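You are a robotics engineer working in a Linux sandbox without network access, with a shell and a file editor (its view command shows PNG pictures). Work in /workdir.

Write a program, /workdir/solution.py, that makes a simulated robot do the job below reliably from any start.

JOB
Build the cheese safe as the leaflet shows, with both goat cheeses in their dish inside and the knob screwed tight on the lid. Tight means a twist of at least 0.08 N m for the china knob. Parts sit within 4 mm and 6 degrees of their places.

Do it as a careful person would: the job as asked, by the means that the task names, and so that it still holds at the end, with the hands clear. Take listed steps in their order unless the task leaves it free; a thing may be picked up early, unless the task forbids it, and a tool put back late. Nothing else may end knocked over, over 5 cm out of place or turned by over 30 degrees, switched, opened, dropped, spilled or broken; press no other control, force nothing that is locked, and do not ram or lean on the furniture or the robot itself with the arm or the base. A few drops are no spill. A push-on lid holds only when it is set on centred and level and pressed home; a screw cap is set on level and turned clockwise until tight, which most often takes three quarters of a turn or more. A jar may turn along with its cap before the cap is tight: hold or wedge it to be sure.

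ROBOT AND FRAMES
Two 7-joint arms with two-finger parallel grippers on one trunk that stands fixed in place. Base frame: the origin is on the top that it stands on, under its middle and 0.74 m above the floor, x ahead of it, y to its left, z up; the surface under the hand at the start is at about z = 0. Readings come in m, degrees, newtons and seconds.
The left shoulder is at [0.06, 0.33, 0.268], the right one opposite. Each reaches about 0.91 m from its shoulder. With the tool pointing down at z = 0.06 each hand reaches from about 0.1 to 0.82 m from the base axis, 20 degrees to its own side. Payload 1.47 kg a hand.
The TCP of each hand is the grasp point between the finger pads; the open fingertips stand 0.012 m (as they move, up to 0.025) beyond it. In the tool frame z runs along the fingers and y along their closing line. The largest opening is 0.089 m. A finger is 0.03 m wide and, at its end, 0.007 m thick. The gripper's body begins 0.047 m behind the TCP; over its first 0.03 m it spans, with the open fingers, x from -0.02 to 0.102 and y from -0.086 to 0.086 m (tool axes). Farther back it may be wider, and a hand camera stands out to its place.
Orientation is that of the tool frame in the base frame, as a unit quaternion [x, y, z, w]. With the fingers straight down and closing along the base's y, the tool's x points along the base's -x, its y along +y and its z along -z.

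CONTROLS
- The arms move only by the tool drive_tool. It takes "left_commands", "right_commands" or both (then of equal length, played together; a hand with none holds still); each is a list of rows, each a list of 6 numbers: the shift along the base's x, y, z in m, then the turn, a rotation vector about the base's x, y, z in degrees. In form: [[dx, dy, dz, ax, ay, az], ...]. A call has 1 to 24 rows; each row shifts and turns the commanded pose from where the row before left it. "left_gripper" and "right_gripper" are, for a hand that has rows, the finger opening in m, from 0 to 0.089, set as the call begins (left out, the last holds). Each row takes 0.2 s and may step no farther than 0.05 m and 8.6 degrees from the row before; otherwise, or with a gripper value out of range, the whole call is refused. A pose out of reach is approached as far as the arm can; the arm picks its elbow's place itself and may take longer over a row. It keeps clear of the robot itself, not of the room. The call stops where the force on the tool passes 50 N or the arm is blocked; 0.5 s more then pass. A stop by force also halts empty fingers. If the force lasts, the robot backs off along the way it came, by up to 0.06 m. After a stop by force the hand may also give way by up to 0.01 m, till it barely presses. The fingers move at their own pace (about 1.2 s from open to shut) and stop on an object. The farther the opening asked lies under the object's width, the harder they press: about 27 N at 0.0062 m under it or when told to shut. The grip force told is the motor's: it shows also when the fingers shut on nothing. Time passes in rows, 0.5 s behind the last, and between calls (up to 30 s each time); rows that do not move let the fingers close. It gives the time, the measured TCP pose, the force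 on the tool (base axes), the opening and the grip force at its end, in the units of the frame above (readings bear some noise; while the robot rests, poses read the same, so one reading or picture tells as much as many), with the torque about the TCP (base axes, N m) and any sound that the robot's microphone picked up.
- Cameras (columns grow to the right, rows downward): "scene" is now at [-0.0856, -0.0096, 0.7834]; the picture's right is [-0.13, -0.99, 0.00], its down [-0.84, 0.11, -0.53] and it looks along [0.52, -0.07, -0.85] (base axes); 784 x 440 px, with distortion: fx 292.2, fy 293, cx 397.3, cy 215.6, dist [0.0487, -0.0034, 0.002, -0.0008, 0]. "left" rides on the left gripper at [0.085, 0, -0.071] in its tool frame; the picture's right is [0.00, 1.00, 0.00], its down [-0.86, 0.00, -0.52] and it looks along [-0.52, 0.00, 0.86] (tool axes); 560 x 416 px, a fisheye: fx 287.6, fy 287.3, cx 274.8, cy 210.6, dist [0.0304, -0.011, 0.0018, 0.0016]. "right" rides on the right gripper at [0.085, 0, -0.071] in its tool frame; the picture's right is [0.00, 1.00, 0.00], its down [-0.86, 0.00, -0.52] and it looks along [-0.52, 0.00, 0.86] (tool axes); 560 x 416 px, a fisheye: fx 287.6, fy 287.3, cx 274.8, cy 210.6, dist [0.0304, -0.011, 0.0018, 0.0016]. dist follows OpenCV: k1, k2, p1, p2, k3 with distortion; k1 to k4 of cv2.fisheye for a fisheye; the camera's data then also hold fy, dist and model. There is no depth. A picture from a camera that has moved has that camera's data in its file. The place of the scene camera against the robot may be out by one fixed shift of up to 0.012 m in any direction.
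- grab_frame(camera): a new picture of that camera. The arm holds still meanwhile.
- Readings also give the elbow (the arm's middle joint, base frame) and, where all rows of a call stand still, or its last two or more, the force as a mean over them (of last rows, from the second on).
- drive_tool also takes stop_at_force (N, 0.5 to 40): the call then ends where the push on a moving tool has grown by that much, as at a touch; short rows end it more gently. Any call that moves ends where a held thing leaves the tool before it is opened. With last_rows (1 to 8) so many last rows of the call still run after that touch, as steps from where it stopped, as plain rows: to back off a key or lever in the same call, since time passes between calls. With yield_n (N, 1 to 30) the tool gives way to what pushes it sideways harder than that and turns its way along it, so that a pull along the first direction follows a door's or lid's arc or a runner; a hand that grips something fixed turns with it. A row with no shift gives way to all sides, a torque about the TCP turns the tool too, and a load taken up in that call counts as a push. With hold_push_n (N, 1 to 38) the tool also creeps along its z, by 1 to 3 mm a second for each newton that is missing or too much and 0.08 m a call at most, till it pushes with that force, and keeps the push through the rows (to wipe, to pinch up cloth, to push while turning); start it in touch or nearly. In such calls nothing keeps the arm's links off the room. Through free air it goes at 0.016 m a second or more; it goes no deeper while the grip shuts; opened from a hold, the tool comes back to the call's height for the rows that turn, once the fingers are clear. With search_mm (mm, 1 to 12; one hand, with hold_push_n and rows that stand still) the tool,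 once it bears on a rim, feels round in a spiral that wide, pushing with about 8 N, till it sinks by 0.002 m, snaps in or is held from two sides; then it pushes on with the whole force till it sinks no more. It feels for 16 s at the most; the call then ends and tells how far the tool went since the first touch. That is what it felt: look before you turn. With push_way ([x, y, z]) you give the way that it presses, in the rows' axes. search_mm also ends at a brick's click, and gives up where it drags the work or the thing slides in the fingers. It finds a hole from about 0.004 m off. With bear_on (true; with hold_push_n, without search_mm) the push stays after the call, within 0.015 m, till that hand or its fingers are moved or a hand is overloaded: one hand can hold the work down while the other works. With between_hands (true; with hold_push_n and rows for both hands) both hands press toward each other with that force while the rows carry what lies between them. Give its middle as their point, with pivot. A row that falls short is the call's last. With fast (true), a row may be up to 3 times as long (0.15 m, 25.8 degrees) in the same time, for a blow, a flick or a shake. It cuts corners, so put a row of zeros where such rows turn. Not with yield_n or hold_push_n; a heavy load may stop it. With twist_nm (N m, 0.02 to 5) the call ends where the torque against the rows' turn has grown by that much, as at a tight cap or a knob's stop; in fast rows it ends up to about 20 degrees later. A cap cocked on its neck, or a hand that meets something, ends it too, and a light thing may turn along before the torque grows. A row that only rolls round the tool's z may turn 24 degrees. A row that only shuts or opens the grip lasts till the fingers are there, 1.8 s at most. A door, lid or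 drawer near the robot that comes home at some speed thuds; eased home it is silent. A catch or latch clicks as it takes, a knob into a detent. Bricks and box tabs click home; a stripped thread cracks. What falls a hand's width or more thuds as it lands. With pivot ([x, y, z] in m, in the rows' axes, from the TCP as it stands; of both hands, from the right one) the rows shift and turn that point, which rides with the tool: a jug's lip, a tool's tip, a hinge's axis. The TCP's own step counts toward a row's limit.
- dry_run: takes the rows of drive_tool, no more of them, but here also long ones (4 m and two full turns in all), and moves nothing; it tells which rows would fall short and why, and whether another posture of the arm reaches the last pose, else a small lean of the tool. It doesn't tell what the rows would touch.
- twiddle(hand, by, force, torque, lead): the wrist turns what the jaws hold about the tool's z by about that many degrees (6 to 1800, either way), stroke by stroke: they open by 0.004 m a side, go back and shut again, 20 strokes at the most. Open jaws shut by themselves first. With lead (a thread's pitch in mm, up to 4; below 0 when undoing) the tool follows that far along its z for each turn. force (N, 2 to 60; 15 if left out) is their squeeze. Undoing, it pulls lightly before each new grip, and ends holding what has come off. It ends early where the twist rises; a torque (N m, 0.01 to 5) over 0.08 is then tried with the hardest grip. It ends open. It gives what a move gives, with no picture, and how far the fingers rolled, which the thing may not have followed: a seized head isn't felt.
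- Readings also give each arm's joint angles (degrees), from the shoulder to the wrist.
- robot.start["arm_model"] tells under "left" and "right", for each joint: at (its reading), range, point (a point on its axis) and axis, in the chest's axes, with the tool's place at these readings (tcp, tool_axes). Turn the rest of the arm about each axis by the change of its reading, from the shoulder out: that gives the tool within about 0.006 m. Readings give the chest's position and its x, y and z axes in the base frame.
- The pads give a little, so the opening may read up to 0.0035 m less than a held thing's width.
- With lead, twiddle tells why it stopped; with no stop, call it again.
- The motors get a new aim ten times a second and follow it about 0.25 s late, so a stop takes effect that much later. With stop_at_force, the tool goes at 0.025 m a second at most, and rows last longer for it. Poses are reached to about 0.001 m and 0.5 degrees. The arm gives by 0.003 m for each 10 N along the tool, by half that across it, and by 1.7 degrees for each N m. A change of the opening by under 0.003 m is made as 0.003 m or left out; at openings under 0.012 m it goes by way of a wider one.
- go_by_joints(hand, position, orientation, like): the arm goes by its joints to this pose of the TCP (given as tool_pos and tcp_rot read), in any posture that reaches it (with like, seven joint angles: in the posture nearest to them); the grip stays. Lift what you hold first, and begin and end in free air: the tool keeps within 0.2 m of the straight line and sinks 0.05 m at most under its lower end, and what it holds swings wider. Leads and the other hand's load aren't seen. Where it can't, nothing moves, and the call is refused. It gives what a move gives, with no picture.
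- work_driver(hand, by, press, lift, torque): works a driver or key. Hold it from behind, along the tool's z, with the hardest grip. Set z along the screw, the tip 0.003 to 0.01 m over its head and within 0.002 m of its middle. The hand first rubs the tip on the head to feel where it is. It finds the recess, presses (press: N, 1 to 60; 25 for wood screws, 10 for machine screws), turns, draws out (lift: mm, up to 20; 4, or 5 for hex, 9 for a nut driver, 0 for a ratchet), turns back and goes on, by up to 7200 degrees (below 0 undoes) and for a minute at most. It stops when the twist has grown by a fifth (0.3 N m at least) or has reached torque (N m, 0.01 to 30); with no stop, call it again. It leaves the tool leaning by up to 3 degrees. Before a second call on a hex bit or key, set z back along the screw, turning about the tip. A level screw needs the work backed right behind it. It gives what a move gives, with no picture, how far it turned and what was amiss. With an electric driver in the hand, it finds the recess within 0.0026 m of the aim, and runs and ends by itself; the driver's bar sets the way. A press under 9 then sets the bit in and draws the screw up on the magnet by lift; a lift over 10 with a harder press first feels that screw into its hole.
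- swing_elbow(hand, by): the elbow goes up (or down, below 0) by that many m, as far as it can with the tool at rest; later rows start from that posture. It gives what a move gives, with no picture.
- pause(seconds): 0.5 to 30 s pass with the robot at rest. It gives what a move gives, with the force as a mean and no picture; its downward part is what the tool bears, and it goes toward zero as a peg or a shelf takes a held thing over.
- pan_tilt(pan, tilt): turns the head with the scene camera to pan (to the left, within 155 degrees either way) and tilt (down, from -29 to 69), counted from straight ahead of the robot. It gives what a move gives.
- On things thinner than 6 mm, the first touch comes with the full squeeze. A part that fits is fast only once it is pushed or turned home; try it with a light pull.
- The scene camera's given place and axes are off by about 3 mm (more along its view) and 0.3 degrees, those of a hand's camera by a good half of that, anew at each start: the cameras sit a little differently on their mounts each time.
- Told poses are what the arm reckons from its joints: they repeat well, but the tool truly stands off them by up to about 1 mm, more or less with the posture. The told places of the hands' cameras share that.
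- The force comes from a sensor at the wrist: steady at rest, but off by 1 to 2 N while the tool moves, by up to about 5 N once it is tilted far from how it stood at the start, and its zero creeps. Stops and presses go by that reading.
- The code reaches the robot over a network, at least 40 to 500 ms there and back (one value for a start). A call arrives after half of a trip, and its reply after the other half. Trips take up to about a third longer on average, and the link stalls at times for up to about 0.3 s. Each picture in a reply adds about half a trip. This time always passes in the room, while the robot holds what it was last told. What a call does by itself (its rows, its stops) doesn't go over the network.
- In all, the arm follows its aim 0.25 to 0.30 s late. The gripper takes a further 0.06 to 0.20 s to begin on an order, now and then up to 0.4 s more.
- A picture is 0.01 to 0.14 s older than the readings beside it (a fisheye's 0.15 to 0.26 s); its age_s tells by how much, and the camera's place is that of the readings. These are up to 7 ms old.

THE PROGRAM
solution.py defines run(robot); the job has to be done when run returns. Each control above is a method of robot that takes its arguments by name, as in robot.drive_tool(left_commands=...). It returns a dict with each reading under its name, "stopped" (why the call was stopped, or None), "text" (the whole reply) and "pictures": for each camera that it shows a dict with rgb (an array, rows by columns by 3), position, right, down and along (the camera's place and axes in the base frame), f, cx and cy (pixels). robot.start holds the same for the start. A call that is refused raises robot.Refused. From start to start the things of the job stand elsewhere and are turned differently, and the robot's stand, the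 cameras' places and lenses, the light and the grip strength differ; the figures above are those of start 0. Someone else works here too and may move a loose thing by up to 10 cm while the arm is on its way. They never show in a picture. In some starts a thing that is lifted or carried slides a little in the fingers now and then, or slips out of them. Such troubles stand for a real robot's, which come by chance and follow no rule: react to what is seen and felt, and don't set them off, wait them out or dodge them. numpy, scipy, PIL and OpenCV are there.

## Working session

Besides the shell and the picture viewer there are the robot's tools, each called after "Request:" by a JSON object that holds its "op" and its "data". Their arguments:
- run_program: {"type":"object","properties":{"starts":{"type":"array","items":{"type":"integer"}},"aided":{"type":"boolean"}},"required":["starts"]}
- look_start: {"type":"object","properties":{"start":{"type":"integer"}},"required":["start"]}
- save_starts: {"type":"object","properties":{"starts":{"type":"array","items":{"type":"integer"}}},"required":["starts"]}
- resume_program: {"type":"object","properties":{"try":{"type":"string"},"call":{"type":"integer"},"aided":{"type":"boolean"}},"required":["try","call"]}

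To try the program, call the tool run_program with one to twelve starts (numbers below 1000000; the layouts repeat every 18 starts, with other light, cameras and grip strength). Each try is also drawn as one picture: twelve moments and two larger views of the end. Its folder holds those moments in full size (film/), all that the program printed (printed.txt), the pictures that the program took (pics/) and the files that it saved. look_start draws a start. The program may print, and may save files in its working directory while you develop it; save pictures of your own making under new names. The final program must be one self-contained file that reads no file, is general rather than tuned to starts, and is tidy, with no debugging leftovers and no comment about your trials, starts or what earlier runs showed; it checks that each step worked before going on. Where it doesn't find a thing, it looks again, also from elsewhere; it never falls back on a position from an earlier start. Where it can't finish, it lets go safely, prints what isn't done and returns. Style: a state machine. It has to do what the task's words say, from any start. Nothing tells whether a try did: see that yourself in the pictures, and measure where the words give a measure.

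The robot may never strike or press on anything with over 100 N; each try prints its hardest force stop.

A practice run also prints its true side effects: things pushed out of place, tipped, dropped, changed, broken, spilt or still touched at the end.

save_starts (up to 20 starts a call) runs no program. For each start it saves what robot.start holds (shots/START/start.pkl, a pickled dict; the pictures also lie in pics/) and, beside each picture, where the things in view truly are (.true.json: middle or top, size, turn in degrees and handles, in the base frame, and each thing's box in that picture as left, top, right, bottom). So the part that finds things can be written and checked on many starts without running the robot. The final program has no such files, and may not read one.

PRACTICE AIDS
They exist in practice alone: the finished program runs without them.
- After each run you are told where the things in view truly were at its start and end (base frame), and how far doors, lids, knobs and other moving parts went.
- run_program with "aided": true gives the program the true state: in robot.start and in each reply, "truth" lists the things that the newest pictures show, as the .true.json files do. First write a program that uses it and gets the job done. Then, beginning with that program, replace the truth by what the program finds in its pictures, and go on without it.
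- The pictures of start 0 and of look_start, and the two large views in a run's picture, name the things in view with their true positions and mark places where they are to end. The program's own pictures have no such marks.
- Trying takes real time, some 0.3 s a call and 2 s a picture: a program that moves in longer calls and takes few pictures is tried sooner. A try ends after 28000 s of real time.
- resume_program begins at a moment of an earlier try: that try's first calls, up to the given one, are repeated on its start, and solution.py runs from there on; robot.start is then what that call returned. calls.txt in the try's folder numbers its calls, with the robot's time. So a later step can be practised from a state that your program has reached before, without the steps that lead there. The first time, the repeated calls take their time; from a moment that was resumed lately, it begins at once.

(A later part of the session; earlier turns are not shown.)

```bash
cd /workdir; cat dev/src/d_world.py dev/src/e_search.py dev/src/f_arm.py
```

```text
# ---------------------------------------------------------------- the parts and their places

@dataclass(eq=False)
class Kind:
    """A kind of thing, and how it is held and put in. Measures are in mm and degrees."""
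    name: str
    shape: object
    count: int
    period: int             # it looks the same after this turn about its axis; 0 if it is round
    rests: tuple            # how it may stand or lie, the usual way first
    flip: object = None     # a turn upside down that leaves it looking the same
    ways: int = 180         # the turn from one way of gripping it to the next
    pinch: float = 0        # where the pads bear, above its foot
    reach: float = 0        # how far the fingertips go beyond that
    width: float = 0        # its width between the pads
    closing: float = 0      # the opening to ask for to hold it
    depth: float = 0        # how far it sinks into its place
    play: float = 0         # how far it can shift in its place
    slack: float = 4        # how far off its place it may look, sitting there

    def turns(self, pose):
        return [pose @ turn(z=angle) for angle in range(0, 360, self.period or 30)]

    def flips(self, pose):
        return [pose] if self.flip is None else [pose, pose @ self.flip]

    def likeness(self, pose, other):
        """Of the poses that cannot be told from this one, the one that is turned most like the other."""
        poses = [turned for flipped in self.flips(pose) for turned in self.turns(flipped)]
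        if not self.period:
            poses = [flipped @ turn(z=heading(inverse(flipped) @ other)) for flipped in self.flips(pose)]
        return min(poses, key=lambda candidate: apart(candidate, other)[1])


BOARD = Kind("board", board_shape(), 2, 180, (STANDING,))
BASE = Kind("base", base_shape(), 1, 180, (STANDING,))
DISH = Kind("dish", dish_shape(), 1, 180, (STANDING,),
            pinch=11, reach=4, width=56, closing=50, depth=5, play=3)
CHEESE = Kind("cheese", cheese_shape(), 2, 0, (STANDING, turn(y=25), turn(y=90)), shift(z=34 * MM) @ OVERTURNED,
              ways=30, pinch=17, reach=7, width=44, closing=41.8, depth=7, play=6)
POST = Kind("post", post_shape(), 4, 360, (STANDING, turn(x=90), turn(x=-90)),
            shift(z=115 * MM) @ turn(z=90) @ OVERTURNED,
            ways=90, pinch=88, reach=12, width=20, closing=12, depth=20, play=1, slack=7)
LONG_PANEL, SHORT_PANEL = (
    Kind(name, panel_shape(length), 2, 180, (STANDING, LYING), shift(z=95 * MM) @ OVERTURNED,
         pinch=83, reach=14, width=6, closing=0, depth=95, play=1, slack=5)
    for name, length in (("long panel", 138), ("short panel", 98)))
LID = Kind("lid", lid_shape(), 1, 180, (STANDING,),
           ways=30, pinch=23, reach=5, width=6, closing=0, depth=8, play=2)
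KNOB = Kind("knob", knob_shape(), 1, 0, (STANDING, OVERTURNED, turn(y=75), turn(y=105)),
            ways=30, pinch=22, reach=8, width=30, closing=24, depth=4.7, play=3)

KINDS = (BOARD, BASE, LID, DISH, LONG_PANEL, SHORT_PANEL, POST, CHEESE, KNOB)
ON_TABLE, PANELS = (BOARD, BASE), (LONG_PANEL, SHORT_PANEL)
THREAD = 7.3 * MM           # the knob's place is where it sits on the stud; screwing takes it this far down


@dataclass
class Place:
    kind: Kind
    pose: np.ndarray        # in the base's frame
    supports: tuple = ()    # the places of the parts that hold it; none where the base does


# In the leaflet's order.
PLACES = ([Place(DISH, nudge((0, 0, 21, 0, 0, 0)))]
          + [Place(CHEESE, nudge((x, 0, 30, 0, 0, 0)), (0,)) for x in (-28, 28)]
          + [Place(POST, nudge((x, y, 6, 0, 0, 90 * k))) for k, (x, y) in enumerate(MORTISES)]
          + [Place(LONG_PANEL, nudge((0, y, 26, 0, 0, 0)), posts) for y, posts in ((-55, (3, 4)), (55, (5, 6)))]
          + [Place(SHORT_PANEL, nudge((x, 0, 26, 0, 0, 90)), posts) for x, posts in ((-75, (3, 6)), (75, (4, 5)))]
          + [Place(LID, nudge((0, 0, 113, 0, 0, 0)), (3, 4, 5, 6)), Place(KNOB, shift(z=129 * MM + THREAD), (11,))])

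SHOULDERS = {"left": np.array([0.06, 0.33]), "right": np.array([0.06, -0.33])}
TABLE = [box((300, 0, -50), (2000, 2000, 100))]
TRUNK = drum(100, 0, 400) + [column for x, y in SHOULDERS.values()
                             for column in placed(shift(x, y), drum(126, 0, 15) + drum(96, 0, 400))]


@dataclass(eq=False)
class Thing:
    kind: Kind
    pose: np.ndarray
    place: int = None       # its index in PLACES, once it sits there

    def boxes(self, margin=0.0):
        return placed(self.pose, self.kind.shape.boxes, margin)

    def middle(self):
        own = self.kind.shape.hull
        return apply(self.pose, (own.min(0) + own.max(0)) / 2)

    def heights(self):
        return apply(self.pose, self.kind.shape.hull)[:, 2]


class World:
    """What is known of the things on the table."""

    def __init__(self):
        self.things, self.keep_out = [], []

    def without(self, thing):
        other = copy.copy(self)
        other.things = [known for known in self.things if known is not thing]
        return other

    def forget(self, thing):
        self.things = self.without(thing).things

    def all(self, kind):
        return [thing for thing in self.things if thing.kind is kind]

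    def missing(self):
        return [kind for kind in KINDS if len(self.all(kind)) < kind.count]

    def at(self, place):
        return next((thing for thing in self.things if thing.place == place), None)

    def open_places(self, *kinds):
        return [k for k, place in enumerate(PLACES) if not self.at(k) and place.kind in (kinds or KINDS)]

    def supports(self, place):
        """The things that hold a part in this place."""
        things = [self.at(other) for other in PLACES[place].supports]
        return things if things and all(things) else self.all(BASE)

    def pose_of(self, place, height=0):
        """Where a place is, going by the things that hold a part there; posts count so many mm over its foot."""
        things, pose = self.supports(place), PLACES[place].pose
        if things[0].kind is BASE:
            return things[0].pose @ pose
        if len(things) == 1:
            return things[0].pose @ inverse(PLACES[things[0].place].pose) @ pose
        seen, meant = self.posts_at(place, height)
        angle = np.angle(np.vdot(meant - meant.mean(), seen))
        origin = seen.mean() - meant.mean() * np.exp(1j * angle)
        return shift(origin.real, origin.imag) @ turn(z=np.degrees(angle)) @ pose

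    def posts_at(self, place, height):
        """Where the posts round a place are and where the leaflet has them, as complex numbers; they may lean."""
        posts = self.supports(place)
        level = (PLACES[place].pose[2, 3] + height * MM - PLACES[posts[0].place].pose[2, 3]) * UP
        return (np.array([complex(*apply(post.pose, level)[:2]) for post in posts]),
                np.array([complex(*PLACES[post.place].pose[:2, 3]) for post in posts]))

    def assign(self, thing):
        """Notes in which place a thing sits, if in any."""
        kind, thing.place = thing.kind, None
        for place in self.open_places(kind):
            goal = self.pose_of(place, 0.7 * kind.depth)
            pose = kind.likeness(thing.pose, goal)
            if near(shift(z=np.clip(goal[2, 3] - pose[2, 3], 0, THREAD * (kind is KNOB))) @ pose, goal, kind.slack, 6):
                thing.pose, thing.place = pose, place

    def levels(self, kind):
        """The heights at which a thing may rest, the usual two first."""
        if kind in ON_TABLE:
            return [0]
        tops = [thing.heights().max() for thing in self.all(BASE)]
        tops += [thing.pose[2, 3] + 16 * MM for thing in self.all(LID) if kind is KNOB]
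        tops += [self.at(3).heights().max()] if self.at(3) and kind in (LID, *PANELS) else []
        return [22 * MM] * (kind is LID) + [10 * MM, 0] + tops

    def boxes(self, *without):
        return [own for thing in self.things if thing not in without for own in thing.boxes()]

    def is_plausible(self, thing):
        """Whether a newly seen thing sits in a place, or rests on something and cuts into nothing."""
        if thing.kind in ON_TABLE:
            return gap(thing.boxes(), self.boxes()) > -4 * MM
        if gap(thing.boxes(-8 * MM), self.keep_out) < 0:
            return False
        trial = copy.copy(thing)
        if self.all(BASE):
            self.assign(trial)
        contact = gap(thing.boxes(), self.boxes() + TABLE)
        flush = [other for other in self.things if other.kind in PANELS and gap(thing.boxes(), other.boxes()) < -2 * MM]
        return trial.place is not None or (-5 * MM < contact < (15 if thing.kind is LID else 4) * MM and not flush)

    def blinds(self, thing):
        """What may hide this thing's edges; a standing post has its foot in a holder or a mortise."""
        boxes = [own for other in self.things if other is not thing and other.kind not in (BOARD, BASE, DISH)
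                 for own in other.boxes(0.5 * MM)]
        if thing.kind is POST and abs(thing.pose[2, 2]) > 0.98:
            boxes += placed(shift(*thing.middle() - 48 * MM * UP), [box((0, 0, 0), (36, 36, 26))])
        return boxes

    def move(self, thing, pose):
        """Notes a thing's new pose; the base takes along all that sits in it."""
        if thing.kind is BASE:
            for other in self.things:
                if other.place is not None:
                    other.pose = pose @ inverse(thing.pose) @ other.pose
        thing.pose = pose

    def fence(self):
        """Keeps the hands off what lies behind the boards, and off the leaflet behind the lid's board."""
        if self.keep_out or BOARD in self.missing() or LID in self.missing():
            return
        board = min(self.all(BOARD), key=lambda thing: apart(thing.pose, self.all(LID)[0].pose)[0])
        edge = BOARD.likeness(board.pose, STANDING) @ shift(0.165)
        self.keep_out = (placed(edge, [box((150, 0, 35), (300, 1200, 70))])
                         + placed(edge @ turn(y=15), [box((100, -70, 150), (200, 500, 300))]))


# ---------------------------------------------------------------- finding things

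PLAINLY_SEEN = 0.43         # the agreement at which a thing is found without a wider search
SEEN = 0.33                 # the least at which it counts as found
STILL_THERE = 0.22          # the same for a thing that is known to be there
GONE = 0.16                 # under this a thing is plainly not there


def measure(world, thing, pictures, doubt=(4, 4, 1.5), lean=None, reaches=(5, 3, 2, 1.5)):
    """Fits a thing to the pictures; lean is the doubt about its lean. Gives its pose and agreement."""
    kind, blinds = thing.kind, world.blinds(thing)
    if kind is POST and thing.place is not None:
        return measure_lean(world, thing, pictures)
    if lean is None:
        lean = 3 * (askew(thing.pose) > 1)
    spin = 3 if kind.period or abs(thing.pose[2, 2]) < 0.999 else 0
    doubt = (*doubt[:2], max(doubt[2], lean / 2), lean, lean, spin)
    pose = fit(kind.shape, thing.pose, pictures, doubt, blinds, frame(thing.middle()), reaches)
    if kind is POST and tilt(pose) < 10:
        sides = notches(pose, pictures, blinds)
        pairs = sides + np.roll(sides, -1) + (0.3, 0, 0, 0)
        pose = pose @ turn(z=90 * pairs.argmax())
    return pose, agreement(kind.shape, pose, pictures, blinds)


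def measure_lean(world, post, pictures):
    """The same for a post that stands in its mortise, where it can only wobble."""
    upright, blinds, fits = world.pose_of(post.place), world.blinds(post), []
    for start in (frame(upright[:3, 3], post.pose[:3, :3]), upright):
        pose = fit(POST.shape, start, pictures, (0.5, 0.5, 0.3, 1.5, 1.5, 1.5), blinds, reaches=(8, 5, 3, 2, 1.5))
        score = agreement(POST.shape, pose, pictures, blinds)
        if score is None:
            return post.pose, None
        fits.append((pose, score * near(pose, upright, 3, 6.5)))
    return max(fits, key=lambda entry: entry[1])


def attitudes(thing):
    """Other ways in which a thing at this spot may stand, lie or lean, each with the doubt about its lean."""
    kind = thing.kind
    if kind.period:
        return [] if kind in ON_TABLE else [(thing.pose, 12)]
    found = []
    for rest in kind.rests:
        upright = abs(rest[2, 2]) > 0.999
        for bearing in range(0, 360, 360 if upright else 60):
            pose = turn(z=bearing) @ rest
            found.append((frame(thing.middle() - Thing(kind, pose).middle()) @ pose, 0 if upright else 12))
    return found


def settle(world, thing, pictures):
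    """Gives a thing the attitude that best explains the pictures, and tells its agreement."""
    kind, best = thing.kind, (0, 0, thing.pose)
    for pose, lean in [(thing.pose, 0)] + attitudes(thing):
        trial = Thing(kind, pose)
        for _ in range(2 if lean else 1):
            trial.pose, score = measure(world, trial, pictures, lean=lean)
        if score and world.is_plausible(trial):
            best = max(best, (score - 0.1 * (lean > 0), score, trial.pose), key=lambda entry: entry[0])
    thing.pose = best[2]
    if not kind.period and 1 < tilt(thing.pose) < 179:
        bearing = np.degrees(np.arctan2(thing.pose[1, 2], thing.pose[0, 2]))
        thing.pose = frame(thing.pose[:3, 3]) @ turn(z=bearing) @ turn(y=tilt(thing.pose))
    over = min((thing.heights().min() - level for level in world.levels(kind)), key=abs)
    if askew(thing.pose) < 0.1 and abs(over) < 4 * MM:
        thing.pose = shift(z=-over) @ thing.pose
        thing.pose = measure(world, thing, pictures, (2, 2, 0))[0]
    return best[1]


def candidates(world, kind, overview, rests, levels):
    """Poses in which the pictures may show a thing of this kind that rests like this."""
    solid, poses = world.boxes() + TABLE + world.keep_out, []
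    for rest, level in product(rests, levels):
        rest = shift(z=level - Thing(kind, rest).heights().min()) @ rest
        poses += overview.guesses(kind.shape, rest, kind.period, 3 * kind.count + 6)
    return [pose for pose in poses if -12 * MM < gap(Thing(kind, pose).boxes(), solid) < 15 * MM]


def seek(world, kind, pictures, poses, least=SEEN):
    """Adds to the world the missing things of a kind that the pictures show near these poses."""
    fits, shortlist = [measure(world, Thing(kind, pose), pictures) for pose in poses], []
    for pose, _ in sorted(fits, key=lambda entry: -(entry[1] or 0)):
        if all(apart(pose, other.pose)[0] > 4 * MM for other in shortlist):
            shortlist.append(Thing(kind, pose))
    scores = [(settle(world, thing, pictures), thing) for thing in shortlist[:2 * kind.count + 3]]
    for score, thing in sorted(scores, key=lambda entry: -entry[0]):
        if score >= least and kind in world.missing() and world.is_plausible(thing):
            world.things.append(thing)


def find_base(pictures):
    """The base's pose, or None if the pictures do not show it."""
    bare = World()
    seek(bare, BASE, pictures, candidates(bare, BASE, Overview(pictures), BASE.rests, (0,)))
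    return bare.things[0].pose if bare.things else None


def take_stock(world, pictures):
    """Checks the known things against the pictures, and seeks those that have gone or are unknown."""
    for thing in [thing for kind in KINDS for thing in world.all(kind) if thing.place is None or kind is POST]:
        pose, score = measure(world, thing, pictures, (4, 4, 0))
        if score is None or score >= STILL_THERE:
            world.move(thing, thing.pose if score is None else pose)
        elif thing.kind is BASE and (pose := find_base(pictures)) is not None:
            world.move(thing, BASE.likeness(pose, thing.pose))
        elif thing.place is None and thing.kind is not BASE:
            world.forget(thing)
    overview = Overview(pictures)
    for kind in world.missing():
        poses = candidates(world, kind, overview, kind.rests[:1], world.levels(kind)[:2])
        seek(world, kind, pictures, poses, SEEN if kind in ON_TABLE else PLAINLY_SEEN)
        world.fence()
    for kind in [kind for kind in world.missing() if kind not in ON_TABLE and world.all(BASE)]:
        poses = candidates(world, kind, overview, kind.rests if kind.period else kind.rests[:1], world.levels(kind))
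        seek(world, kind, pictures, poses + [world.pose_of(place) for place in world.open_places(kind)])


def mount_by_fingers(pictures):
    """Where a camera truly sits on its hand, going by where it shows the wide open fingers."""
    mount, fingers = pictures[0].mount, fingers_shape()
    views = [picture.in_hand().from_pose(mount) for picture in pictures]
    fits = [fit(fingers, nudge((*start, 0, 0, 0)), views, (2, 2, 2, 0, 0, 0))
            for start in product((-2, 2), (-1, 1), (-2, 2))]
    scores = [agreement(fingers, pose, views) or 0 for pose in fits]
    return inverse(fits[np.argmax(scores)]) @ mount if max(scores) > 0.5 else mount


def mount_by_base(base, pictures):
    """How a camera is truly turned on its hand, going by views of the base from several sides."""
    pose, mount = fit(BASE.shape, base, pictures, (5, 5, 0, 0, 0, 2), reaches=(8, 5, 3, 2, 1.5, 1.5),
                      mount_doubt=(0.3,) * 6)
    score = agreement(BASE.shape, pose, [picture.remounted(mount) for picture in pictures]) or 0
    return mount if score >= SEEN and near(mount, pictures[0].mount, 4, 1.2) else pictures[0].mount


# ---------------------------------------------------------------- an arm

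def camera_pose(data):
    axes = np.array([data["right"], data["down"], data["along"]]).T
    return frame(data["position"], Rotation.from_matrix(axes).as_matrix())


class Arm:
    """One arm: where it is told to be (aim), where it is (pose), and what it feels and sees."""

    STILL = np.zeros(6)

    def __init__(self, robot, side):
        self.robot, self.side, self.shoulder = robot, side, SHOULDERS[side]
        self.outward = np.sign(self.shoulder[1])
        self.call(robot.pause, seconds=0.5)
        self.aim, self.parked, self.calibrated, self.beyond = self.pose, False, False, []
        data = robot.grab_frame(camera=side)["pictures"][side]
        self.told_mount = self.mount = inverse(self.pose) @ camera_pose(data)

    def call(self, control, **arguments):
        try:
            reply = control(**arguments)
        except self.robot.Refused as refusal:
            raise Trouble(f"a move was refused ({refusal})") from refusal
        rotation = Rotation.from_quat(reply[f"{self.side}_tcp_rot"]).as_matrix()
        self.pose = frame(reply[f"{self.side}_tool_pos"], rotation)
        self.lift = reply[f"{self.side}_force"][2]
        self.width, self.squeeze = reply[f"{self.side}_grip_width"], reply[f"{self.side}_grasp_force"]
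        return reply

    def look(self):
        data = self.robot.grab_frame(camera=self.side)["pictures"][self.side]
        self.pose = camera_pose(data) @ inverse(self.told_mount)
        return Picture(data, self.pose, self.mount, self.width)

    def drive(self, rows, opening=None, guard=None):
        """Plays rows. With a guard (N) it may end at a touch, and tells whether it did."""
        options = {} if guard is None else {"stop_at_force": guard}
        if opening is not None:
            options[f"{self.side}_gripper"] = float(opening * MM)
        self.parked = False
        for first in range(0, len(rows), 24):
            batch = np.array(rows[first:first + 24])
            reply = self.call(self.robot.drive_tool, **{f"{self.side}_commands": batch.tolist()}, **options)
            if reply["stopped"]:
                self.aim = self.pose
                if guard is None or "left the tool" in reply["stopped"]:
                    raise Trouble(reply["stopped"])
                return True
            for row in batch:
                self.aim = moved(self.aim, row)
            if not near(self.pose, self.aim, *((2, 1.5) if "out of reach" in reply["text"] else (12, 6))):
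                self.beyond.append(self.aim)
                self.aim = self.pose
                raise OutOfReach(f"the {self.side} hand did not get where it was sent")
        return False

    def follow(self, poses, step=30, rest=3, **options):
        """Goes through the poses in steps of so many mm, and comes to rest."""
        rows = []
        for start, end in zip([self.aim, *poses], poses):
            distance, angle = apart(start, end)
            count = int(np.ceil(max(distance / (step * MM), angle / 8.4) - 1e-3))
            rows += [difference(start, end) / max(count, 1)] * count
        return self.drive(rows + [self.STILL] * rest, **options)

    def steer(self, pose, **options):
        """Goes to a pose in free air and makes up for what it misses it by; tells whether it touched something."""
        for _ in range(3):
            if self.follow([pose], **options):
                return True
            self.aim = moved(self.aim, 0.7 * difference(self.aim, self.pose))
            if near(self.pose, pose, 1, 0.5):
                break
        return False

    def grip(self, opening):
        self.drive([self.STILL] * 2, opening)

    def feel(self, distance, limit):
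        """Goes down so many mm, one at a time, till the tool is borne up by that force."""
        for _ in range(round(distance)):
            if self.lift > limit:
                break
            self.drive([np.array([0, 0, -MM, 0, 0, 0]), self.STILL])

    def reaches(self, poses):
        rows = [difference(start, end).tolist() for start, end in zip([self.aim, *poses], poses)]
        try:
            return "fall short" not in self.robot.dry_run(**{f"{self.side}_commands": rows})["text"]
        except self.robot.Refused:
            return False

    def unwind(self, pose):
        """Goes by its joints to a pose in free air, into its plain posture."""
        self.call(self.robot.go_by_joints, hand=self.side, position=pose[:3, 3].tolist(),
                  orientation=Rotation.from_matrix(pose[:3, :3]).as_quat().tolist(),
                  like=[float(-self.outward * self.polar(pose)[1]), 0, 0, 100, 0, 80, 0])
        self.aim = pose

    def prepare(self, pose):
        """Makes sure that it can go on to a pose nearby, if need be in another posture."""
        if not self.reaches([pose]):
            self.unwind(self.aim)
            if not self.reaches([pose]):
                self.beyond.append(pose)
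                raise OutOfReach(f"the {self.side} hand cannot reach its goal")

    def twiddle(self, **arguments):
        reply = self.call(self.robot.twiddle, hand=self.side, **arguments)
        self.aim = self.pose
        return reply

    def polar(self, pose):
        """A tool pose as radius and bearing from the shoulder, height, yaw from that bearing, and lean."""
        x, y = pose[:2, 3] - self.shoulder
        bearing = np.degrees(np.arctan2(y, x))
        lean = unit(np.cross(pose[:3, 2], UP)) * (180 - tilt(pose))
        yaw = heading(turn(*-lean) @ pose @ DOWN)
        return np.r_[np.hypot(x, y), bearing, pose[2, 3], (yaw - bearing) % 360, apply(turn(z=-yaw), lean)[:2]]

    def unpolar(self, radius, bearing, height, yaw=180, *lean):
        return shift(*self.shoulder, height) @ turn(z=bearing) @ shift(radius) @ turn(z=yaw) @ turn(*lean) @ DOWN
```

```bash
cd /workdir; cat dev/src/g_plan.py; cat tmp/dbg.py tmp/sub.py dev/build.sh
```

```text
# ---------------------------------------------------------------- planning

CLEARANCE = 30 * MM
HOLDERS = [box((300, 0, 0), (2000, 2000, 50))]      # holders and clips stand about this high


@dataclass
class Job:
    """The move of one thing."""
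    arm: Arm
    thing: Thing
    grip: np.ndarray        # the tool's pose in the thing's frame
    opening: float          # how many mm the fingers are open on the way to it and from it
    goal: np.ndarray
    place: int              # None where the thing is only set down
    depth: float            # how many mm it sinks in at the goal
    rounds: int = 0         # how often it has failed to go in
    origin: np.ndarray = None       # where the thing was taken from, as long as it may be put back there

    def boxes(self):
        """The hand with its load, in the tool's frame."""
        return hand_boxes(self.opening * MM) + placed(inverse(self.grip), self.thing.kind.shape.boxes)


def cleared(pose, boxes, obstacles):
    """The pose, raised till the boxes that ride on it are well clear of the obstacles."""
    while (lack := CLEARANCE - gap(placed(pose, boxes), obstacles)) > 0 and pose[2, 3] < 0.45:
        pose = shift(z=np.clip(lack, 5 * MM, CLEARANCE)) @ pose
    return pose


def route(arm, start, end, boxes, obstacles):
    """Poses that lead up from the start, out from the trunk and round the shoulder, to over the end."""
    keys = [arm.polar(pose) for pose in (start, start, end, end)]
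    for key, pose in ((keys[1], start), (keys[2], end)):
        key[:2] = arm.polar(shift(max(pose[0, 3], 0.29), pose[1, 3]) @ DOWN)[:2]
    line = [keys[0]]
    for first, second in zip(keys, keys[1:]):
        radius, bearing, _, yaw, *lean = second - first
        length = np.hypot(radius, np.radians(bearing) * max(first[0], second[0]))
        count = np.ceil(max(length / 0.04, (abs(bearing + yaw) + np.linalg.norm(lean)) / 13) - 1e-3)
        line += list(np.linspace(first, second, int(count) + 1)[1:])
    line = np.array(line)
    heights = [cleared(arm.unpolar(*point), boxes, obstacles + HOLDERS)[2, 3] for point in line]
    heights = maximum_filter1d(heights, 3)
    line[:, 2] = np.minimum(np.maximum.accumulate(heights), np.maximum.accumulate(heights[::-1])[::-1])
    return [arm.unpolar(*point) for point in line]


def thinned(path):
    return [path[k] for k in np.unique(np.linspace(0, len(path) - 1, 10).round().astype(int))]


def grips(kind):
    """The tool's poses on a thing, in its frame, each with an opening and a penalty for a poorer hold."""
    holds = ((0, 0, kind.reach, 18), (1, 7, 4, 18), (1, -7, 4, 18), (2, 0, kind.reach, 9), (3, 0, 0, 18),
             (3, 7, 0, 18), (3, -7, 0, 18), (4, 0, 1, 8))
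    for way, pitch, (penalty, aside, reach, spare) in product(range(0, 360, kind.ways), range(-150, 151, 15), holds):
        grip = shift(z=kind.pinch * MM) @ turn(z=way) @ DOWN @ turn(y=pitch)
        yield penalty, grip @ shift(aside * MM, 0, reach * MM - fingertip(kind.width * MM)), kind.width + spare


def strain(arm, tool):
    """How awkward a tool pose is for an arm; infinite if it is plainly out of reach."""
    lean = 180 - tilt(tool)
    wrist = np.linalg.norm(tool[:2, 3] - 0.27 * tool[:2, 2] - arm.shoulder)
    yaw = abs(arm.polar(tool)[3] - 180)
    if lean > 62 or yaw > 165 or not 0.2 < wrist < 0.73 or any(near(tool, pose, 15, 10) for pose in arm.beyond):
        return np.inf
    other = np.linalg.norm(tool[:2, 3] - 0.15 * tool[:2, 2] - arm.shoulder * (1, -1))
    cramp = 50 * max(0.24 - wrist, 0) + 30 * max(wrist - 0.6, 0) + 60 * max(0.23 - other, 0)
    return lean / 12 + (yaw / 130) ** 2 + 2 * wrist + cramp


def has_room(world, job, pose):
    """Whether the hand, open or shut, is free when the job's thing is in this pose."""
    kind, tool = job.thing.kind, pose @ job.grip
    others = world.boxes(job.thing) + TABLE + TRUNK + world.keep_out
    fingers = finger_boxes(job.opening * MM) + finger_boxes(kind.width * MM)
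    return (gap(placed(tool, fingers), others) > 1.4 * MM
            and gap(placed(tool, HAND_BODY), others + placed(pose, kind.shape.boxes)) > 6 * MM)


def jobs(world, arms, things, goals):
    """The ways of taking one of the things to one of the goals, the easiest first."""
    kind, options = things[0].kind, []
    for arm, thing, (penalty, grip, opening) in product(arms, things, grips(kind)):
        axial = grip[2, 2] < -0.999 and np.allclose(grip[:2, 3], 0)
        for pose in kind.flips(thing.pose):
            first = penalty + strain(arm, pose @ grip)
            for place, goal in goals if first < np.inf else ():
                if axial or kind is not KNOB or place is None:
                    job = Job(arm, thing, grip, opening, goal, place, 0 if place is None else kind.depth)
                    options.append((first + strain(arm, goal @ grip), pose, job))
    known = {}
    for cost, pose, job in sorted(options, key=lambda option: option[0]):
        if cost == np.inf:
            return
        for end in (pose, job.goal):
            key = landmark(end @ job.grip), job.opening
            if key not in known:
                known[key] = has_room(world, job, end)
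            if not known[key]:
                break
        else:
            yield pose, job


def landmark(pose):
    """A key that is the same for poses that are all but the same."""
    return tuple(np.round(np.r_[pose[:3, 3] / (2 * MM), pose[:3, :3].ravel() * 20]).astype(int))


def free_spots(world, thing, arms):
    """For each arm the roomiest spots on the table near the thing, where it can be gripped anew."""
    others, spots = world.boxes(thing) + TRUNK + world.keep_out, []
    for x, y in product(np.arange(0.14, 0.5, 0.03), np.arange(-0.55, 0.43, 0.03)):
        room = gap([box((x / MM, y / MM, 20), (30, 30, 40))], others)
        if room > 20 * MM and np.linalg.norm(thing.middle()[:2] - (x, y)) > 0.01:
            spots.append((0.05 * apart(shift(x, y), thing.pose)[0] - min(room, 0.07), x, y))
    chosen = set()
    for arm in arms:
        near = [(x, y) for _, x, y in sorted(spots) if 0.27 < np.linalg.norm((x, y) - arm.shoulder) < 0.65]
        chosen.update(near[:1] + [spot for spot in near if np.linalg.norm(np.subtract(spot, near[0])) > 0.1][:1])
    return sorted(chosen)



# ---- development logging
import functools
np.set_printoptions(suppress=True, linewidth=200, precision=1)
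_T = [0]; _N = [0]; _C = [0]; _B = [None]
_F = open('log.txt', 'w')
_print = print
def log(*a): _print(*a, file=_F, flush=True)
def print(*a):
    log('>> t=%.0f c%d' % (_T[0], _C[0]), *a)
    s = ' '.join(map(str, a))
    if 'is in place' not in s: _print('t=%.0f' % _T[0], s[:90])
def _wrap(cls, name, after):
    f = getattr(cls, name)
    @functools.wraps(f)
    def g(self, *a, **k):
        r = f(self, *a, **k); after(self, r, *a, **k); return r
    setattr(cls, name, g)
def _mm(d): return np.r_[d[:3] * 1000, d[3:]]
_S = np.array([1000, 1, 1000, 1, 1, 1])
def _call(self, r, control, **k):
    _T[0] = r['time']; self.force = np.array(r[self.side + '_force']); self.joints = r[self.side + '_joint angles']
    snd = [l[:200] for l in r['text'].split('\n') if 'heard' in l or 'out of reach' in l]
    if r['stopped'] or snd: log('   !', r['time'], (r['stopped'] or '')[:75], snd, self.pose[:3, 3] * 1000)
    if 'lead' in k: log('   twiddle', [l for l in r['text'].split('\n') if not l.startswith(('left_', 'right_', 'chest', 'head'))], self.pose[:3, 3] * 1000)
_wrap(Arm, 'call', _call)
import pickle
_STATES = {}
def _look(self, r):
    _N[0] += 1; b = _B[0]
    if b: _STATES[_N[0]] = (self.side, self.mount, self.width, [(t.kind.name, t.pose, t.place) for t in b.world.things], b.job and (b.job.thing.kind.name, b.job.thing.pose, b.job.grip, b.job.goal))
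_wrap(Arm, 'look', _look)
def _grip(self, r, opening):
    if self.squeeze > 0.5 or opening < 50 and opening not in (24, 38, 48): log('   grip %.1f -> w %.1f F %.1f' % (opening, self.width * 1000, self.squeeze))
_wrap(Arm, 'grip', _grip)
_measure = measure; _M = [None]
def measure(*a, **k):
    _M[0] = _measure(*a, **k); return _M[0]
def _see(self, thing, picture, least, _f=Builder.see):
    before = thing.pose; r = _f(self, thing, picture, least); p = _M[0][0]
    log('   see %s #%d %.2f' % (thing.kind.name, _N[0], -1 if _M[0][1] is None else _M[0][1]), _mm(difference(before, p)), 'tilt %.1f' % tilt(p))
    return r
Builder.see = _see
def _load(self, picture, _f=Builder.see_load):
    g = self.job.grip; _f(self, picture); j = self.job
    log('   load #%d %.2f' % (_N[0], agreement(j.thing.kind.shape, j.thing.pose, [picture.in_hand()], picture.pads, [UP]) or -1), _mm(difference(inverse(g), inverse(j.grip))), 'w %.1f F %.1f' % (j.arm.width * 1000, j.arm.squeeze))
Builder.see_load = _load
def _feel(self, r, distance, limit):
    b = _B[0]; j = b.job; d = _mm(difference(np.eye(4), inverse(j.goal) @ self.pose @ inverse(j.grip)))
    log('   feel r%d' % j.rounds, 'touch' if self.lift > limit else 'free', d, 'tool', self.pose[:3, :2].T @ j.goal[:3, :3] @ d[:3], 'F', self.force, 'lim %.1f' % limit, 't', _T[0])
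_wrap(Arm, 'feel', _feel)
def _choose(self, r):
    j = self.job
    if r is State.APPROACH:
        log('JOB t=%.0f c%d' % (_T[0], _C[0]), j.arm.side, j.thing.kind.name, j.thing.middle() * 1000, 'tilt %.0f' % tilt(j.thing.pose), '-> place', j.place, j.goal[:3, 3] * 1000, 'pick', j.arm.polar(j.thing.pose @ j.grip) * _S, 'put', j.arm.polar(j.goal @ j.grip) * _S)
_wrap(Builder, 'choose', _choose)
def _survey(self, r):
    log('SURVEY t=%.0f c%d #%d' % (_T[0], _C[0], _N[0]), '; '.join('%s %s t%d s%d' % (t.kind.name[:5], (t.middle() * 1000).round().astype(int), tilt(t.pose), 100 * getattr(t, 'score', 0)) for t in self.world.things if t.place is None), 'placed', sorted(t.place for t in self.world.things if t.place is not None), [k.name for k in self.world.missing()])
    import pickle; pickle.dump(({a.side: a.mount for a in self.arms}, [(t.kind.name, t.pose, t.place) for t in self.world.things]), open('world%d.pkl' % _N[0], 'wb'))
_wrap(Builder, 'survey', _survey)
def _home(self, picture, _f=Builder.see_knob_home):
    try: _f(self, picture)
    finally:
        w = self.world; log('   knob sunk %.1f' % ((self.job.goal[2, 3] - self.job.thing.pose[2, 3]) * 1000), 'lid vs base', _mm(difference(LID.likeness(w.all(BASE)[0].pose @ PLACES[11].pose, w.at(11).pose), w.at(11).pose)))
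Builder.see_knob_home = _home
def _stages(world, job, _f=stages):
    r = _f(world, job)
    if len(r) == 3: log('   stages', _mm(difference(np.eye(4), r[0].lean)), _mm(difference(np.eye(4), r[1].lean)))
    return r
stages = _stages
def _reaches(self, r, poses):
    if not r: log('   unreachable', self.side, len(poses), self.polar(poses[-1]) * _S, _LAST[0][22:120])
_wrap(Arm, 'reaches', _reaches)
def _cal(self, r, arm, pictures): log('CAL', arm.side, arm.calibrated, _mm(difference(arm.told_mount, arm.mount)), difference(arm.told_mount, arm.mount)[3:].round(2).tolist())
_wrap(Builder, 'calibrate', _cal)
def _unwind(self, r, pose):
    if pose[2, 3] < 0.349 or pose[2, 3] > 0.351: log('   unwind', self.side, self.polar(pose) * _S)
_wrap(Arm, 'unwind', _unwind)
_settle = settle
def settle(w, t, p): t.score = _settle(w, t, p); return t.score
_LAST = ['']
class _Robot:
    def __init__(self, robot): self._r = robot; self.Refused = robot.Refused; self.start = robot.start
    def __getattr__(self, name):
        def f(**k):
            _C[0] += 1
            if _T[0] > 3600: raise SystemExit
            try: r = getattr(self._r, name)(**k)
            except self.Refused as e: _LAST[0] = 'refused %s' % e; raise
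            _LAST[0] = r['text']; return r
        return f
def run(robot):
    _B[0] = Builder(_Robot(robot))
    try: _B[0].run()
    except SystemExit: print('TIME CAP')
    finally: pickle.dump(_STATES, open('states.pkl', 'wb'))
def sub(f, a, b):
    p='/workdir/dev/src/'+f; s=open(p).read()
    assert s.count(a)==1, (f,a,s.count(a))
    open(p,'w').write(s.replace(a,b))
def between(f, a, b, new):
    p='/workdir/dev/src/'+f; s=open(p).read()
    i=s.index(a); j=s.index(b,i) if b else len(s)
    open(p,'w').write(s[:i]+new+s[j:])
#!/bin/bash
# build.sh [extra files] : concatenates dev/src/*.py (+ extras) into solution.py
cd /workdir; cat dev/src/*.py "$@" > solution.py; python -m py_compile solution.py && wc -l solution.py
```

```bash
cd /workdir; cat dev/src/h_machine.py
```

```text
# ---------------------------------------------------------------- the state machine

class State(Enum):
    SURVEY = auto()         # look over the table and find all things
    CHOOSE = auto()         # pick the next part, the hand and the grip
    APPROACH = auto()       # bring the open fingers round the part
    GRASP = auto()          # shut them and lift it
    CARRY = auto()          # take it over its goal
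    ALIGN = auto()          # see how part and goal lie to each other
    INSERT = auto()         # feel it into its place
    SCREW = auto()          # turn the knob tight
    RELEASE = auto()        # let go and see that it sits right
    RECOVER = auto()        # after trouble: get the hand free
    FINISH = auto()         # hands clear, and report


# Where each hand's camera surveys the table from: x, y and the tool's yaw.
VIEWPOINTS = {"right": ((0.32, -0.46, 170), (0.38, -0.40, 140), (0.33, -0.28, 180), (0.40, -0.20, 215),
                        (0.33, -0.08, 190), (0.26, -0.02, 235)),
              "left": ((0.33, 0.36, 180), (0.33, 0.28, 235), (0.33, 0.17, 180), (0.40, 0.08, 140),
                       (0.28, -0.05, 165), (0.26, -0.16, 130))}


@dataclass
class Stage:
    """A stretch of the way down into a place. Heights are in mm over the goal."""
    top: float
    bottom: float
    passed: float           # under this height it is through
    force: float            # the push at which it gives up, in N
    lean: np.ndarray = field(default_factory=lambda: np.eye(4))
    hinge: float = None     # where along a panel (mm) it is already caught in a groove


def stages(world, job):
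    """A panel goes in aslant, one end after the other; other parts go straight."""
    kind, depth = job.thing.kind, job.depth
    if depth < 15:
        return [Stage(depth + 3, -6, 2.5 if depth else np.inf, 1.5)]
    seat = Stage(3, -6, 6, 4)
    if depth < 50:
        return [Stage(depth + 3, depth - 7, depth - 5, 3 if kind is POST else 1.1), seat]
    end = kind.shape.hull[:, 0].max() / MM
    mouth = inverse(job.goal) @ kind.likeness(world.pose_of(job.place, depth), job.goal)
    seen, meant = world.posts_at(job.place, depth)
    spread = (abs(seen[1] - seen[0]) - abs(meant[1] - meant[0])) / MM - 2.5 * (job.rounds % 2)
    first, second = (mouth @ shift(x * MM) @ turn(y=np.degrees(5 / end))
                     for x in (min(spread / 2 - 1.7, 0), max(1.5 - spread / 2, 0)))
    return [Stage(depth + 8, depth, depth + 1.2, 1.1, first),
            Stage(depth - 1, depth - 10, depth - 8.8, 1.1, second, end), seat]


def search_offsets(job, stage):
    """Where to try, beside the aim: a spiral, or for a panel to and fro across its grooves."""
    kind = job.thing.kind
    if kind not in PANELS:
        spacing = (0.55 + 0.2 * job.rounds) * kind.play * MM
        return [turn(z=angle) @ shift(spacing * np.sqrt(count)) @ turn(z=-angle)
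                for count, angle in enumerate(137.5 * np.arange(9) + 60 * job.rounds)]
    across = (-1) ** job.rounds * (0.7 + 0.15 * job.rounds) * np.array([0, 1, -1, 2, -2, 3, -3])
    if stage.hinge is None:
        return [shift(y=y * MM) for y in across]
    hinge = shift(stage.hinge * MM)
    return [hinge @ turn(z=np.degrees(y / 2 / stage.hinge)) @ inverse(hinge) for y in across]


class Builder:
    MOST_TROUBLES, MOST_JOBS, MOST_ROUNDS = 15, 45, 4

    def __init__(self, robot):
        self.arms = [Arm(robot, side) for side in ("right", "left")]
        self.world, self.job = World(), None
        self.holding = self.tight = False
        self.troubles = self.jobs_begun = 0

    def run(self):
        state = State.SURVEY
        while state is not None:
            try:
                state = getattr(self, state.name.lower())()
            except Trouble as trouble:
                print(f"{state.name}: {trouble}")
                self.troubles += 1
                state = State.RECOVER if self.troubles < self.MOST_TROUBLES + 5 else State.FINISH

    # -- states

    def survey(self):
        world, pictures, self.job = self.world, [], None
        elsewhere = shift(0.015 * (self.troubles % 3), 0.02 * ((self.troubles + 1) % 3 - 1), 0.44)
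        for arm in sorted(self.arms, key=lambda arm: arm.parked):
            own = [self.view(arm, elsewhere @ shift(x, y) @ turn(z=yaw) @ DOWN @ turn(y=25) @ shift(-0.085, 0, 0.071))
                   for x, y, yaw in VIEWPOINTS[arm.side]]
            pictures += own if arm.calibrated else self.calibrate(arm, own)
        take_stock(world, pictures)
        if not world.all(BASE) or not world.keep_out:
            raise Trouble(f"the {world.missing()[0].name} is not in sight")
        for place in PLACES:
            for thing in world.all(place.kind):
                if thing.place is None:
                    world.assign(thing)
        return State.CHOOSE

    def choose(self):
        world, places = self.world, self.world.open_places()
        self.jobs_begun += 1
        if self.jobs_begun > self.MOST_JOBS or self.troubles > self.MOST_TROUBLES or (self.tight and not places):
            return State.FINISH
        if not places:
            knob = world.all(KNOB)[0]
            self.job = self.plan([knob], [(knob.place, pose) for pose in KNOB.turns(knob.pose)])
        else:
            kind = PLACES[places[0]].kind
            things = [thing for thing in world.all(kind) if thing.place is None]
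            if not things:
                raise Trouble(f"a {kind.name} is not in sight")
            places = world.open_places(kind)
            misfits = [thing for thing, place in product(things, places)
                       if gap(thing.boxes(), Thing(kind, world.pose_of(place)).boxes()) < 0]
            things = misfits[:1] or things
            goals = [(place, pose) for place in places for pose in kind.turns(world.pose_of(place))]
            self.job = self.plan(things, goals) or self.plan_regrip(things)
        if self.job is None:
            raise Trouble("neither hand can get at the next part")
        return State.APPROACH

    def approach(self):
        job, arm, thing = self.job, self.job.arm, self.job.thing
        if thing.kind is LID:       # once it is in the hand it hides its place
            self.see_goal(self.view(arm, self.tool_at(110)))
        planned = thing.pose
        self.go(arm, self.over_thing(50), job.opening)
        self.see_part(arm.look(), STILL_THERE)
        if not near(thing.pose, planned, 15, 15):
            return State.CHOOSE
        arm.prepare(thing.pose @ job.grip)
        for room, least in ((6, STILL_THERE), (None, GONE)):
            if arm.steer(self.over_thing(room), step=4, guard=5):
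                raise Trouble(f"the hand touched something on its way to the {thing.kind.name}")
            self.see_part(arm.look(), least)
        arm.follow([thing.pose @ job.grip], rest=2)
        return State.GRASP

    def grasp(self):
        job, arm, kind = self.job, self.job.arm, self.job.thing.kind
        arm.grip(kind.closing)
        for extra in (0.6, 1.2):
            if kind is CHEESE and arm.squeeze < 2.5:
                arm.grip(job.opening)
                arm.grip(kind.closing - extra)
        if not self.holds():
            raise Trouble(f"the fingers did not shut on the {kind.name}")
        if job.thing.place is not None:
            return State.SCREW
        self.holding, job.origin = True, job.thing.pose
        arm.follow([cleared(arm.aim, job.boxes(), self.obstacles(job.thing) + HOLDERS)], step=10)
        self.see_load(arm.look())
        return State.CARRY

    def carry(self):
        job, arm = self.job, self.job.arm
        self.travel(arm, self.tool_at(job.depth + 25), job.boxes(), self.obstacles(job.thing), step=25)
        self.see_load(arm.look())
        arm.prepare(self.tool_at(0))
        return State.ALIGN

    def align(self):
        job, arm = self.job, self.job.arm
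        aside = shift(y=25 * MM * (job.depth > 50))     # a panel right over its place hides the far post
        if arm.steer(self.tool_at(job.depth + 20, aside), step=4, guard=4):
            raise Trouble(f"the {job.thing.kind.name} touched something on its way")
        picture = arm.look()
        self.see_load(picture)
        self.see_goal(picture)
        return State.INSERT

    def insert(self):
        job, arm, kind = self.job, self.job.arm, self.job.thing.kind
        free, found, way = arm.lift, np.eye(4), stages(self.world, job)
        arm.follow([self.tool_at(job.depth + 15, way[0].lean)], step=8, rest=0)
        for stage in way:
            found = self.peck(stage, found, free)
            if found is None:
                break
        else:
            return State.SCREW if kind is KNOB and job.place is not None else State.RELEASE
        arm.follow([shift(z=(job.depth + 20 - self.height()) * MM) @ arm.aim], step=10)
        job.rounds += 1
        if job.rounds >= self.MOST_ROUNDS:
            raise Trouble(f"the {kind.name} does not go into its place")
        return State.ALIGN

    def screw(self):
        arm, self.holding = self.job.arm, False
        for turns in range(2, 14, 2):
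            self.tight = "twist" in (arm.twiddle(by=720, force=15, torque=0.12, lead=1)["stopped"] or "")
            if self.tight:
                break
            arm.steer(self.tool_at(-min(turns, THREAD / MM)))
        return State.RELEASE

    def release(self):
        job, arm, thing = self.job, self.job.arm, self.job.thing
        arm.grip(job.opening)
        self.holding, thing.pose, thing.place = False, job.goal, job.place
        self.withdraw(arm)
        picture = arm.look()
        self.see_goal(picture)
        if thing.kind is KNOB and job.place is not None:
            self.see_knob_home(picture)
        elif self.see(thing, picture, STILL_THERE):
            self.world.assign(thing)
        else:
            thing.place = None
            raise Trouble(f"the {thing.kind.name} is not seen where it was put")
        if thing.place != job.place:
            raise Trouble(f"the {thing.kind.name} does not sit in its place")
        print(f"The {thing.kind.name} is {'set down' if job.place is None else 'in place'}.")
        return State.CHOOSE

    def recover(self):
        job = self.job
        if self.holding and self.holds() and job.origin is not None:
            upright = tilt(job.origin) < 1 and job.origin[2, 3] > 5 * MM
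            job.depth = upright * (11 if job.thing.kind is POST else 20 if job.thing.kind in PANELS else 0)
            job.goal, job.origin, job.place, job.rounds = job.origin, None, None, 0
            return State.CARRY
        if self.holding:
            self.let_go()
        if job and not job.arm.parked:
            job.arm.grip(max(job.opening, job.arm.width / MM))
            self.withdraw(job.arm)
        return State.SURVEY if self.troubles <= self.MOST_TROUBLES else State.FINISH

    def finish(self):
        for arm in self.arms:
            try:
                if self.holding and arm is self.job.arm:
                    self.let_go()
                self.park(arm)
            except Trouble as trouble:
                print(f"FINISH: {trouble}")
        undone = [PLACES[place].kind.name + " not in place" for place in self.world.open_places()]
        undone += [] if self.tight else ["knob not screwed tight"]
        print("Not done: " + ", ".join(undone) if undone else "The cheese safe is built.")

    # -- choosing

    def plan(self, things, goals):
        """The easiest job that an arm can do, tried out without moving."""
        arms = list(self.arms)
        while arms:
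            first = next(jobs(self.world, arms, things, goals), None)
            if first is None:
                return None
            arm, beyond = first[1].arm, set()
            arms.remove(arm)
            self.use(arm)
            for pose, job in jobs(self.world, [arm], things, goals):
                pick, put = pose @ job.grip, job.goal @ job.grip
                if len(beyond) > 15:
                    break
                if beyond & {landmark(pick), landmark(put)}:
                    continue
                there = route(arm, arm.aim, pick, hand_boxes(job.opening * MM), self.obstacles())
                back = route(arm, pick, put, job.boxes(), self.obstacles(job.thing))
                if not arm.reaches(thinned(there) + [pick]):
                    beyond.add(landmark(pick))
                elif not arm.reaches(thinned(there) + [pick] + thinned(back) + [put]):
                    beyond.add(landmark(put))
                else:
                    job.thing.pose = pose
                    return job
        return None

    def plan_regrip(self, things):
        """A job that sets a thing down where it can be gripped better: standing if possible, else lying."""
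        for thing, rest in product(things, (STANDING, turn(y=90))):
            rest = shift(z=-Thing(thing.kind, rest).heights().min()) @ rest
            goals = [(None, shift(x, y) @ turn(z=yaw) @ rest @ turn(z=roll))
                     for x, y in free_spots(self.world, thing, self.arms) for yaw in range(0, 360, 30)
                     for roll in (range(0, 360, thing.kind.ways) if tilt(rest) > 1 else (0,))]
            job = self.plan([thing], goals)
            if job:
                return job
        return None

    # -- looking

    def calibrate(self, arm, pictures):
        """Works out how the camera truly sits on the hand; gives the pictures anew, corrected for that."""
        arm.mount = mount_by_fingers(pictures)
        pictures = [picture.remounted(arm.mount) for picture in pictures]
        base = find_base(pictures)
        if base is not None:
            radius, bearing = arm.polar(base @ DOWN)[:2]
            close = [self.view(arm, arm.unpolar(radius, bearing, 0.2, yaw)) for yaw in (180, 290, 70)]
            arm.mount, arm.calibrated = mount_by_base(base, pictures + close), True
        return [picture.remounted(arm.mount) for picture in pictures]

    def see(self, thing, picture, least):
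        """Measures a thing close up; False if it is in view but agrees with the picture by less than least."""
        pose, score = measure(self.world, thing, [picture], (3, 3, 0.3), reaches=(8, 5, 3, 2, 1.5))
        if score is not None and score >= STILL_THERE:
            self.world.move(thing, pose)
        return score is None or score >= least

    def see_part(self, picture, least):
        """Measures the part that is to be taken; if it is not there, it has to be sought anew."""
        thing = self.job.thing
        if not self.see(thing, picture, least):
            self.world.forget(thing)
            raise Trouble(f"the {thing.kind.name} is not where it was")

    def see_knob_home(self, picture):
        """Checks that the knob has gone down its thread; a twist alone could be a knob that is askew."""
        knob = self.job.thing
        top, knob.pose = self.job.goal, shift(z=-THREAD / 2) @ self.job.goal
        knob.pose = measure(self.world, knob, [picture], (0.2, 0.2, 4), reaches=(8, 5, 3, 2, 1.5))[0]
        self.tight &= top[2, 3] - knob.pose[2, 3] > THREAD / 2
        if not self.tight:
            raise Trouble("the knob is not screwed home")

    def see_goal(self, picture):
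        """Measures the things that make up the goal, and moves the goal along with them."""
        job, world = self.job, self.world
        if job.place is not None:
            before, supports = world.pose_of(job.place), world.supports(job.place)
            for thing in world.all(BASE) * (job.thing.kind in PANELS) + supports:
                if not self.see(thing, picture, GONE) and supports == world.all(BASE):
                    raise Trouble("the base is not where it was")
            job.goal = world.pose_of(job.place) @ inverse(before) @ job.goal

    def see_load(self, picture):
        """Measures how the part sits in the fingers; it may have slid or turned in them."""
        job, kind, shape = self.job, self.job.thing.kind, self.job.thing.kind.shape
        if not self.holds():
            raise Trouble(f"the {kind.name} is no longer in the fingers")
        known = picture.tool @ inverse(job.grip)
        if kind in PANELS:
            pose = fit_edge_on(shape, known, picture)
            if near(pose, known, 2.5, 1.2):
                pose = moved(known, difference(known, pose) / 2)
            pose = fit(shape, pose, [picture], (0, 0.5, 0, 0.2, 0, 0.2), about=picture.tool, reaches=(4, 2.5, 1.5))
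        else:
            pose = fit_held(shape, known, picture, 3 if kind is LID else 0.2)
        job.thing.pose, job.grip = pose, inverse(pose) @ picture.tool

    def holds(self):
        arm = self.job.arm
        return arm.squeeze > 1.5 and -4 < arm.width / MM - self.job.thing.kind.width < 2

    def over_thing(self, room):
        """The tool's pose with the fingertips so many mm over the part; for None, round it."""
        job = self.job
        tool = job.thing.pose @ job.grip
        tips = corners(placed(tool, finger_boxes(job.thing.kind.width * MM)))[:, 2].min()
        return tool if room is None else shift(z=job.thing.heights().max() + room * MM - tips) @ tool

    def tool_at(self, height, offset=np.eye(4)):
        """The tool's pose with the load so many mm over its goal."""
        return shift(z=height * MM) @ self.job.goal @ offset @ self.job.grip

    def height(self):
        """How many mm the load is over its goal."""
        job = self.job
        return ((job.arm.pose @ inverse(job.grip))[2, 3] - job.goal[2, 3]) / MM

    # -- moves that several states use

    def peck(self, stage, start, free):
        """Tries spots round a start till the load gets through a stage, and gives that spot."""
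        arm, top = self.job.arm, stage.top
        for offset in search_offsets(self.job, stage):
            spot = start @ offset
            if arm.steer(self.tool_at(top, spot @ stage.lean), step=3, rest=2, guard=max(4, 2 * stage.force)):
                return spot if self.height() < stage.passed else None
            arm.feel(self.height() - stage.bottom, min(arm.lift, free + 0.7) + stage.force)
            if self.height() < stage.passed:
                return spot
            top = self.height() + 2.5
            arm.follow([shift(z=3 * MM) @ arm.aim], rest=0)
        return None

    def let_go(self):
        """Lowers what the hand still holds till it rests on something; where it then lies has to be seen."""
        job, self.holding = self.job, False
        self.world.forget(job.thing)
        if self.holds():
            job.arm.follow([shift(z=-0.2) @ job.arm.aim], step=3, guard=4)
            job.arm.grip(job.opening)

    def withdraw(self, arm):
        """Lifts the empty hand clear; where it cannot go straight up, it goes aslant."""
        rise = cleared(arm.aim, hand_boxes(arm.width), self.obstacles())[2, 3] - arm.aim[2, 3] + 20 * MM
        ways = [shift(x * rise, y * rise, rise) @ arm.aim for x, y in ((0, 0), (0.4, 0), (0.2, 0.4), (0.2, -0.4))]
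        arm.follow([next((way for way in ways if arm.reaches([way])), ways[0])], step=10)

    def obstacles(self, *without):
        return self.world.boxes(*without) + self.world.keep_out

    def use(self, arm):
        """Gets the other arm out of this one's way."""
        for other in self.arms:
            if other is not arm:
                self.park(other)

    def travel(self, arm, end, boxes, obstacles, **options):
        """Goes over all obstacles to above a pose; an arm that is in its own way first unwinds, high up."""
        for _ in range(2):
            path = route(arm, arm.aim, end, boxes, obstacles)
            with suppress(OutOfReach):
                if arm.reaches(thinned(path)):
                    return arm.follow(path, **options)
            radius, bearing, height, *attitude = arm.polar(arm.aim)
            arm.unwind(arm.unpolar(np.clip(radius, 0.33, 0.45), bearing, max(height, 0.33), *attitude))
        return arm.follow(route(arm, arm.aim, end, boxes, obstacles), **options)

    def go(self, arm, end, opening):
        """Takes the empty hand over all obstacles to a pose in free air."""
        self.travel(arm, end, hand_boxes(max(arm.width, opening * MM)), self.obstacles(), opening=opening, rest=0)
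        arm.follow([end], opening=opening)

    def park(self, arm):
        if not arm.parked:
            if 0.25 < arm.aim[2, 3] < 0.34:
                arm.follow([shift(z=0.34 - arm.aim[2, 3]) @ arm.aim], rest=0)
            self.go(arm, arm.unpolar(0.42, 68 * arm.outward, 0.35), WIDE_OPEN)
            arm.unwind(arm.aim)
            arm.parked = True

    def view(self, arm, pose):
        self.use(arm)
        self.go(arm, pose, WIDE_OPEN)
        return arm.look()


def run(robot):
    Builder(robot).run()
```

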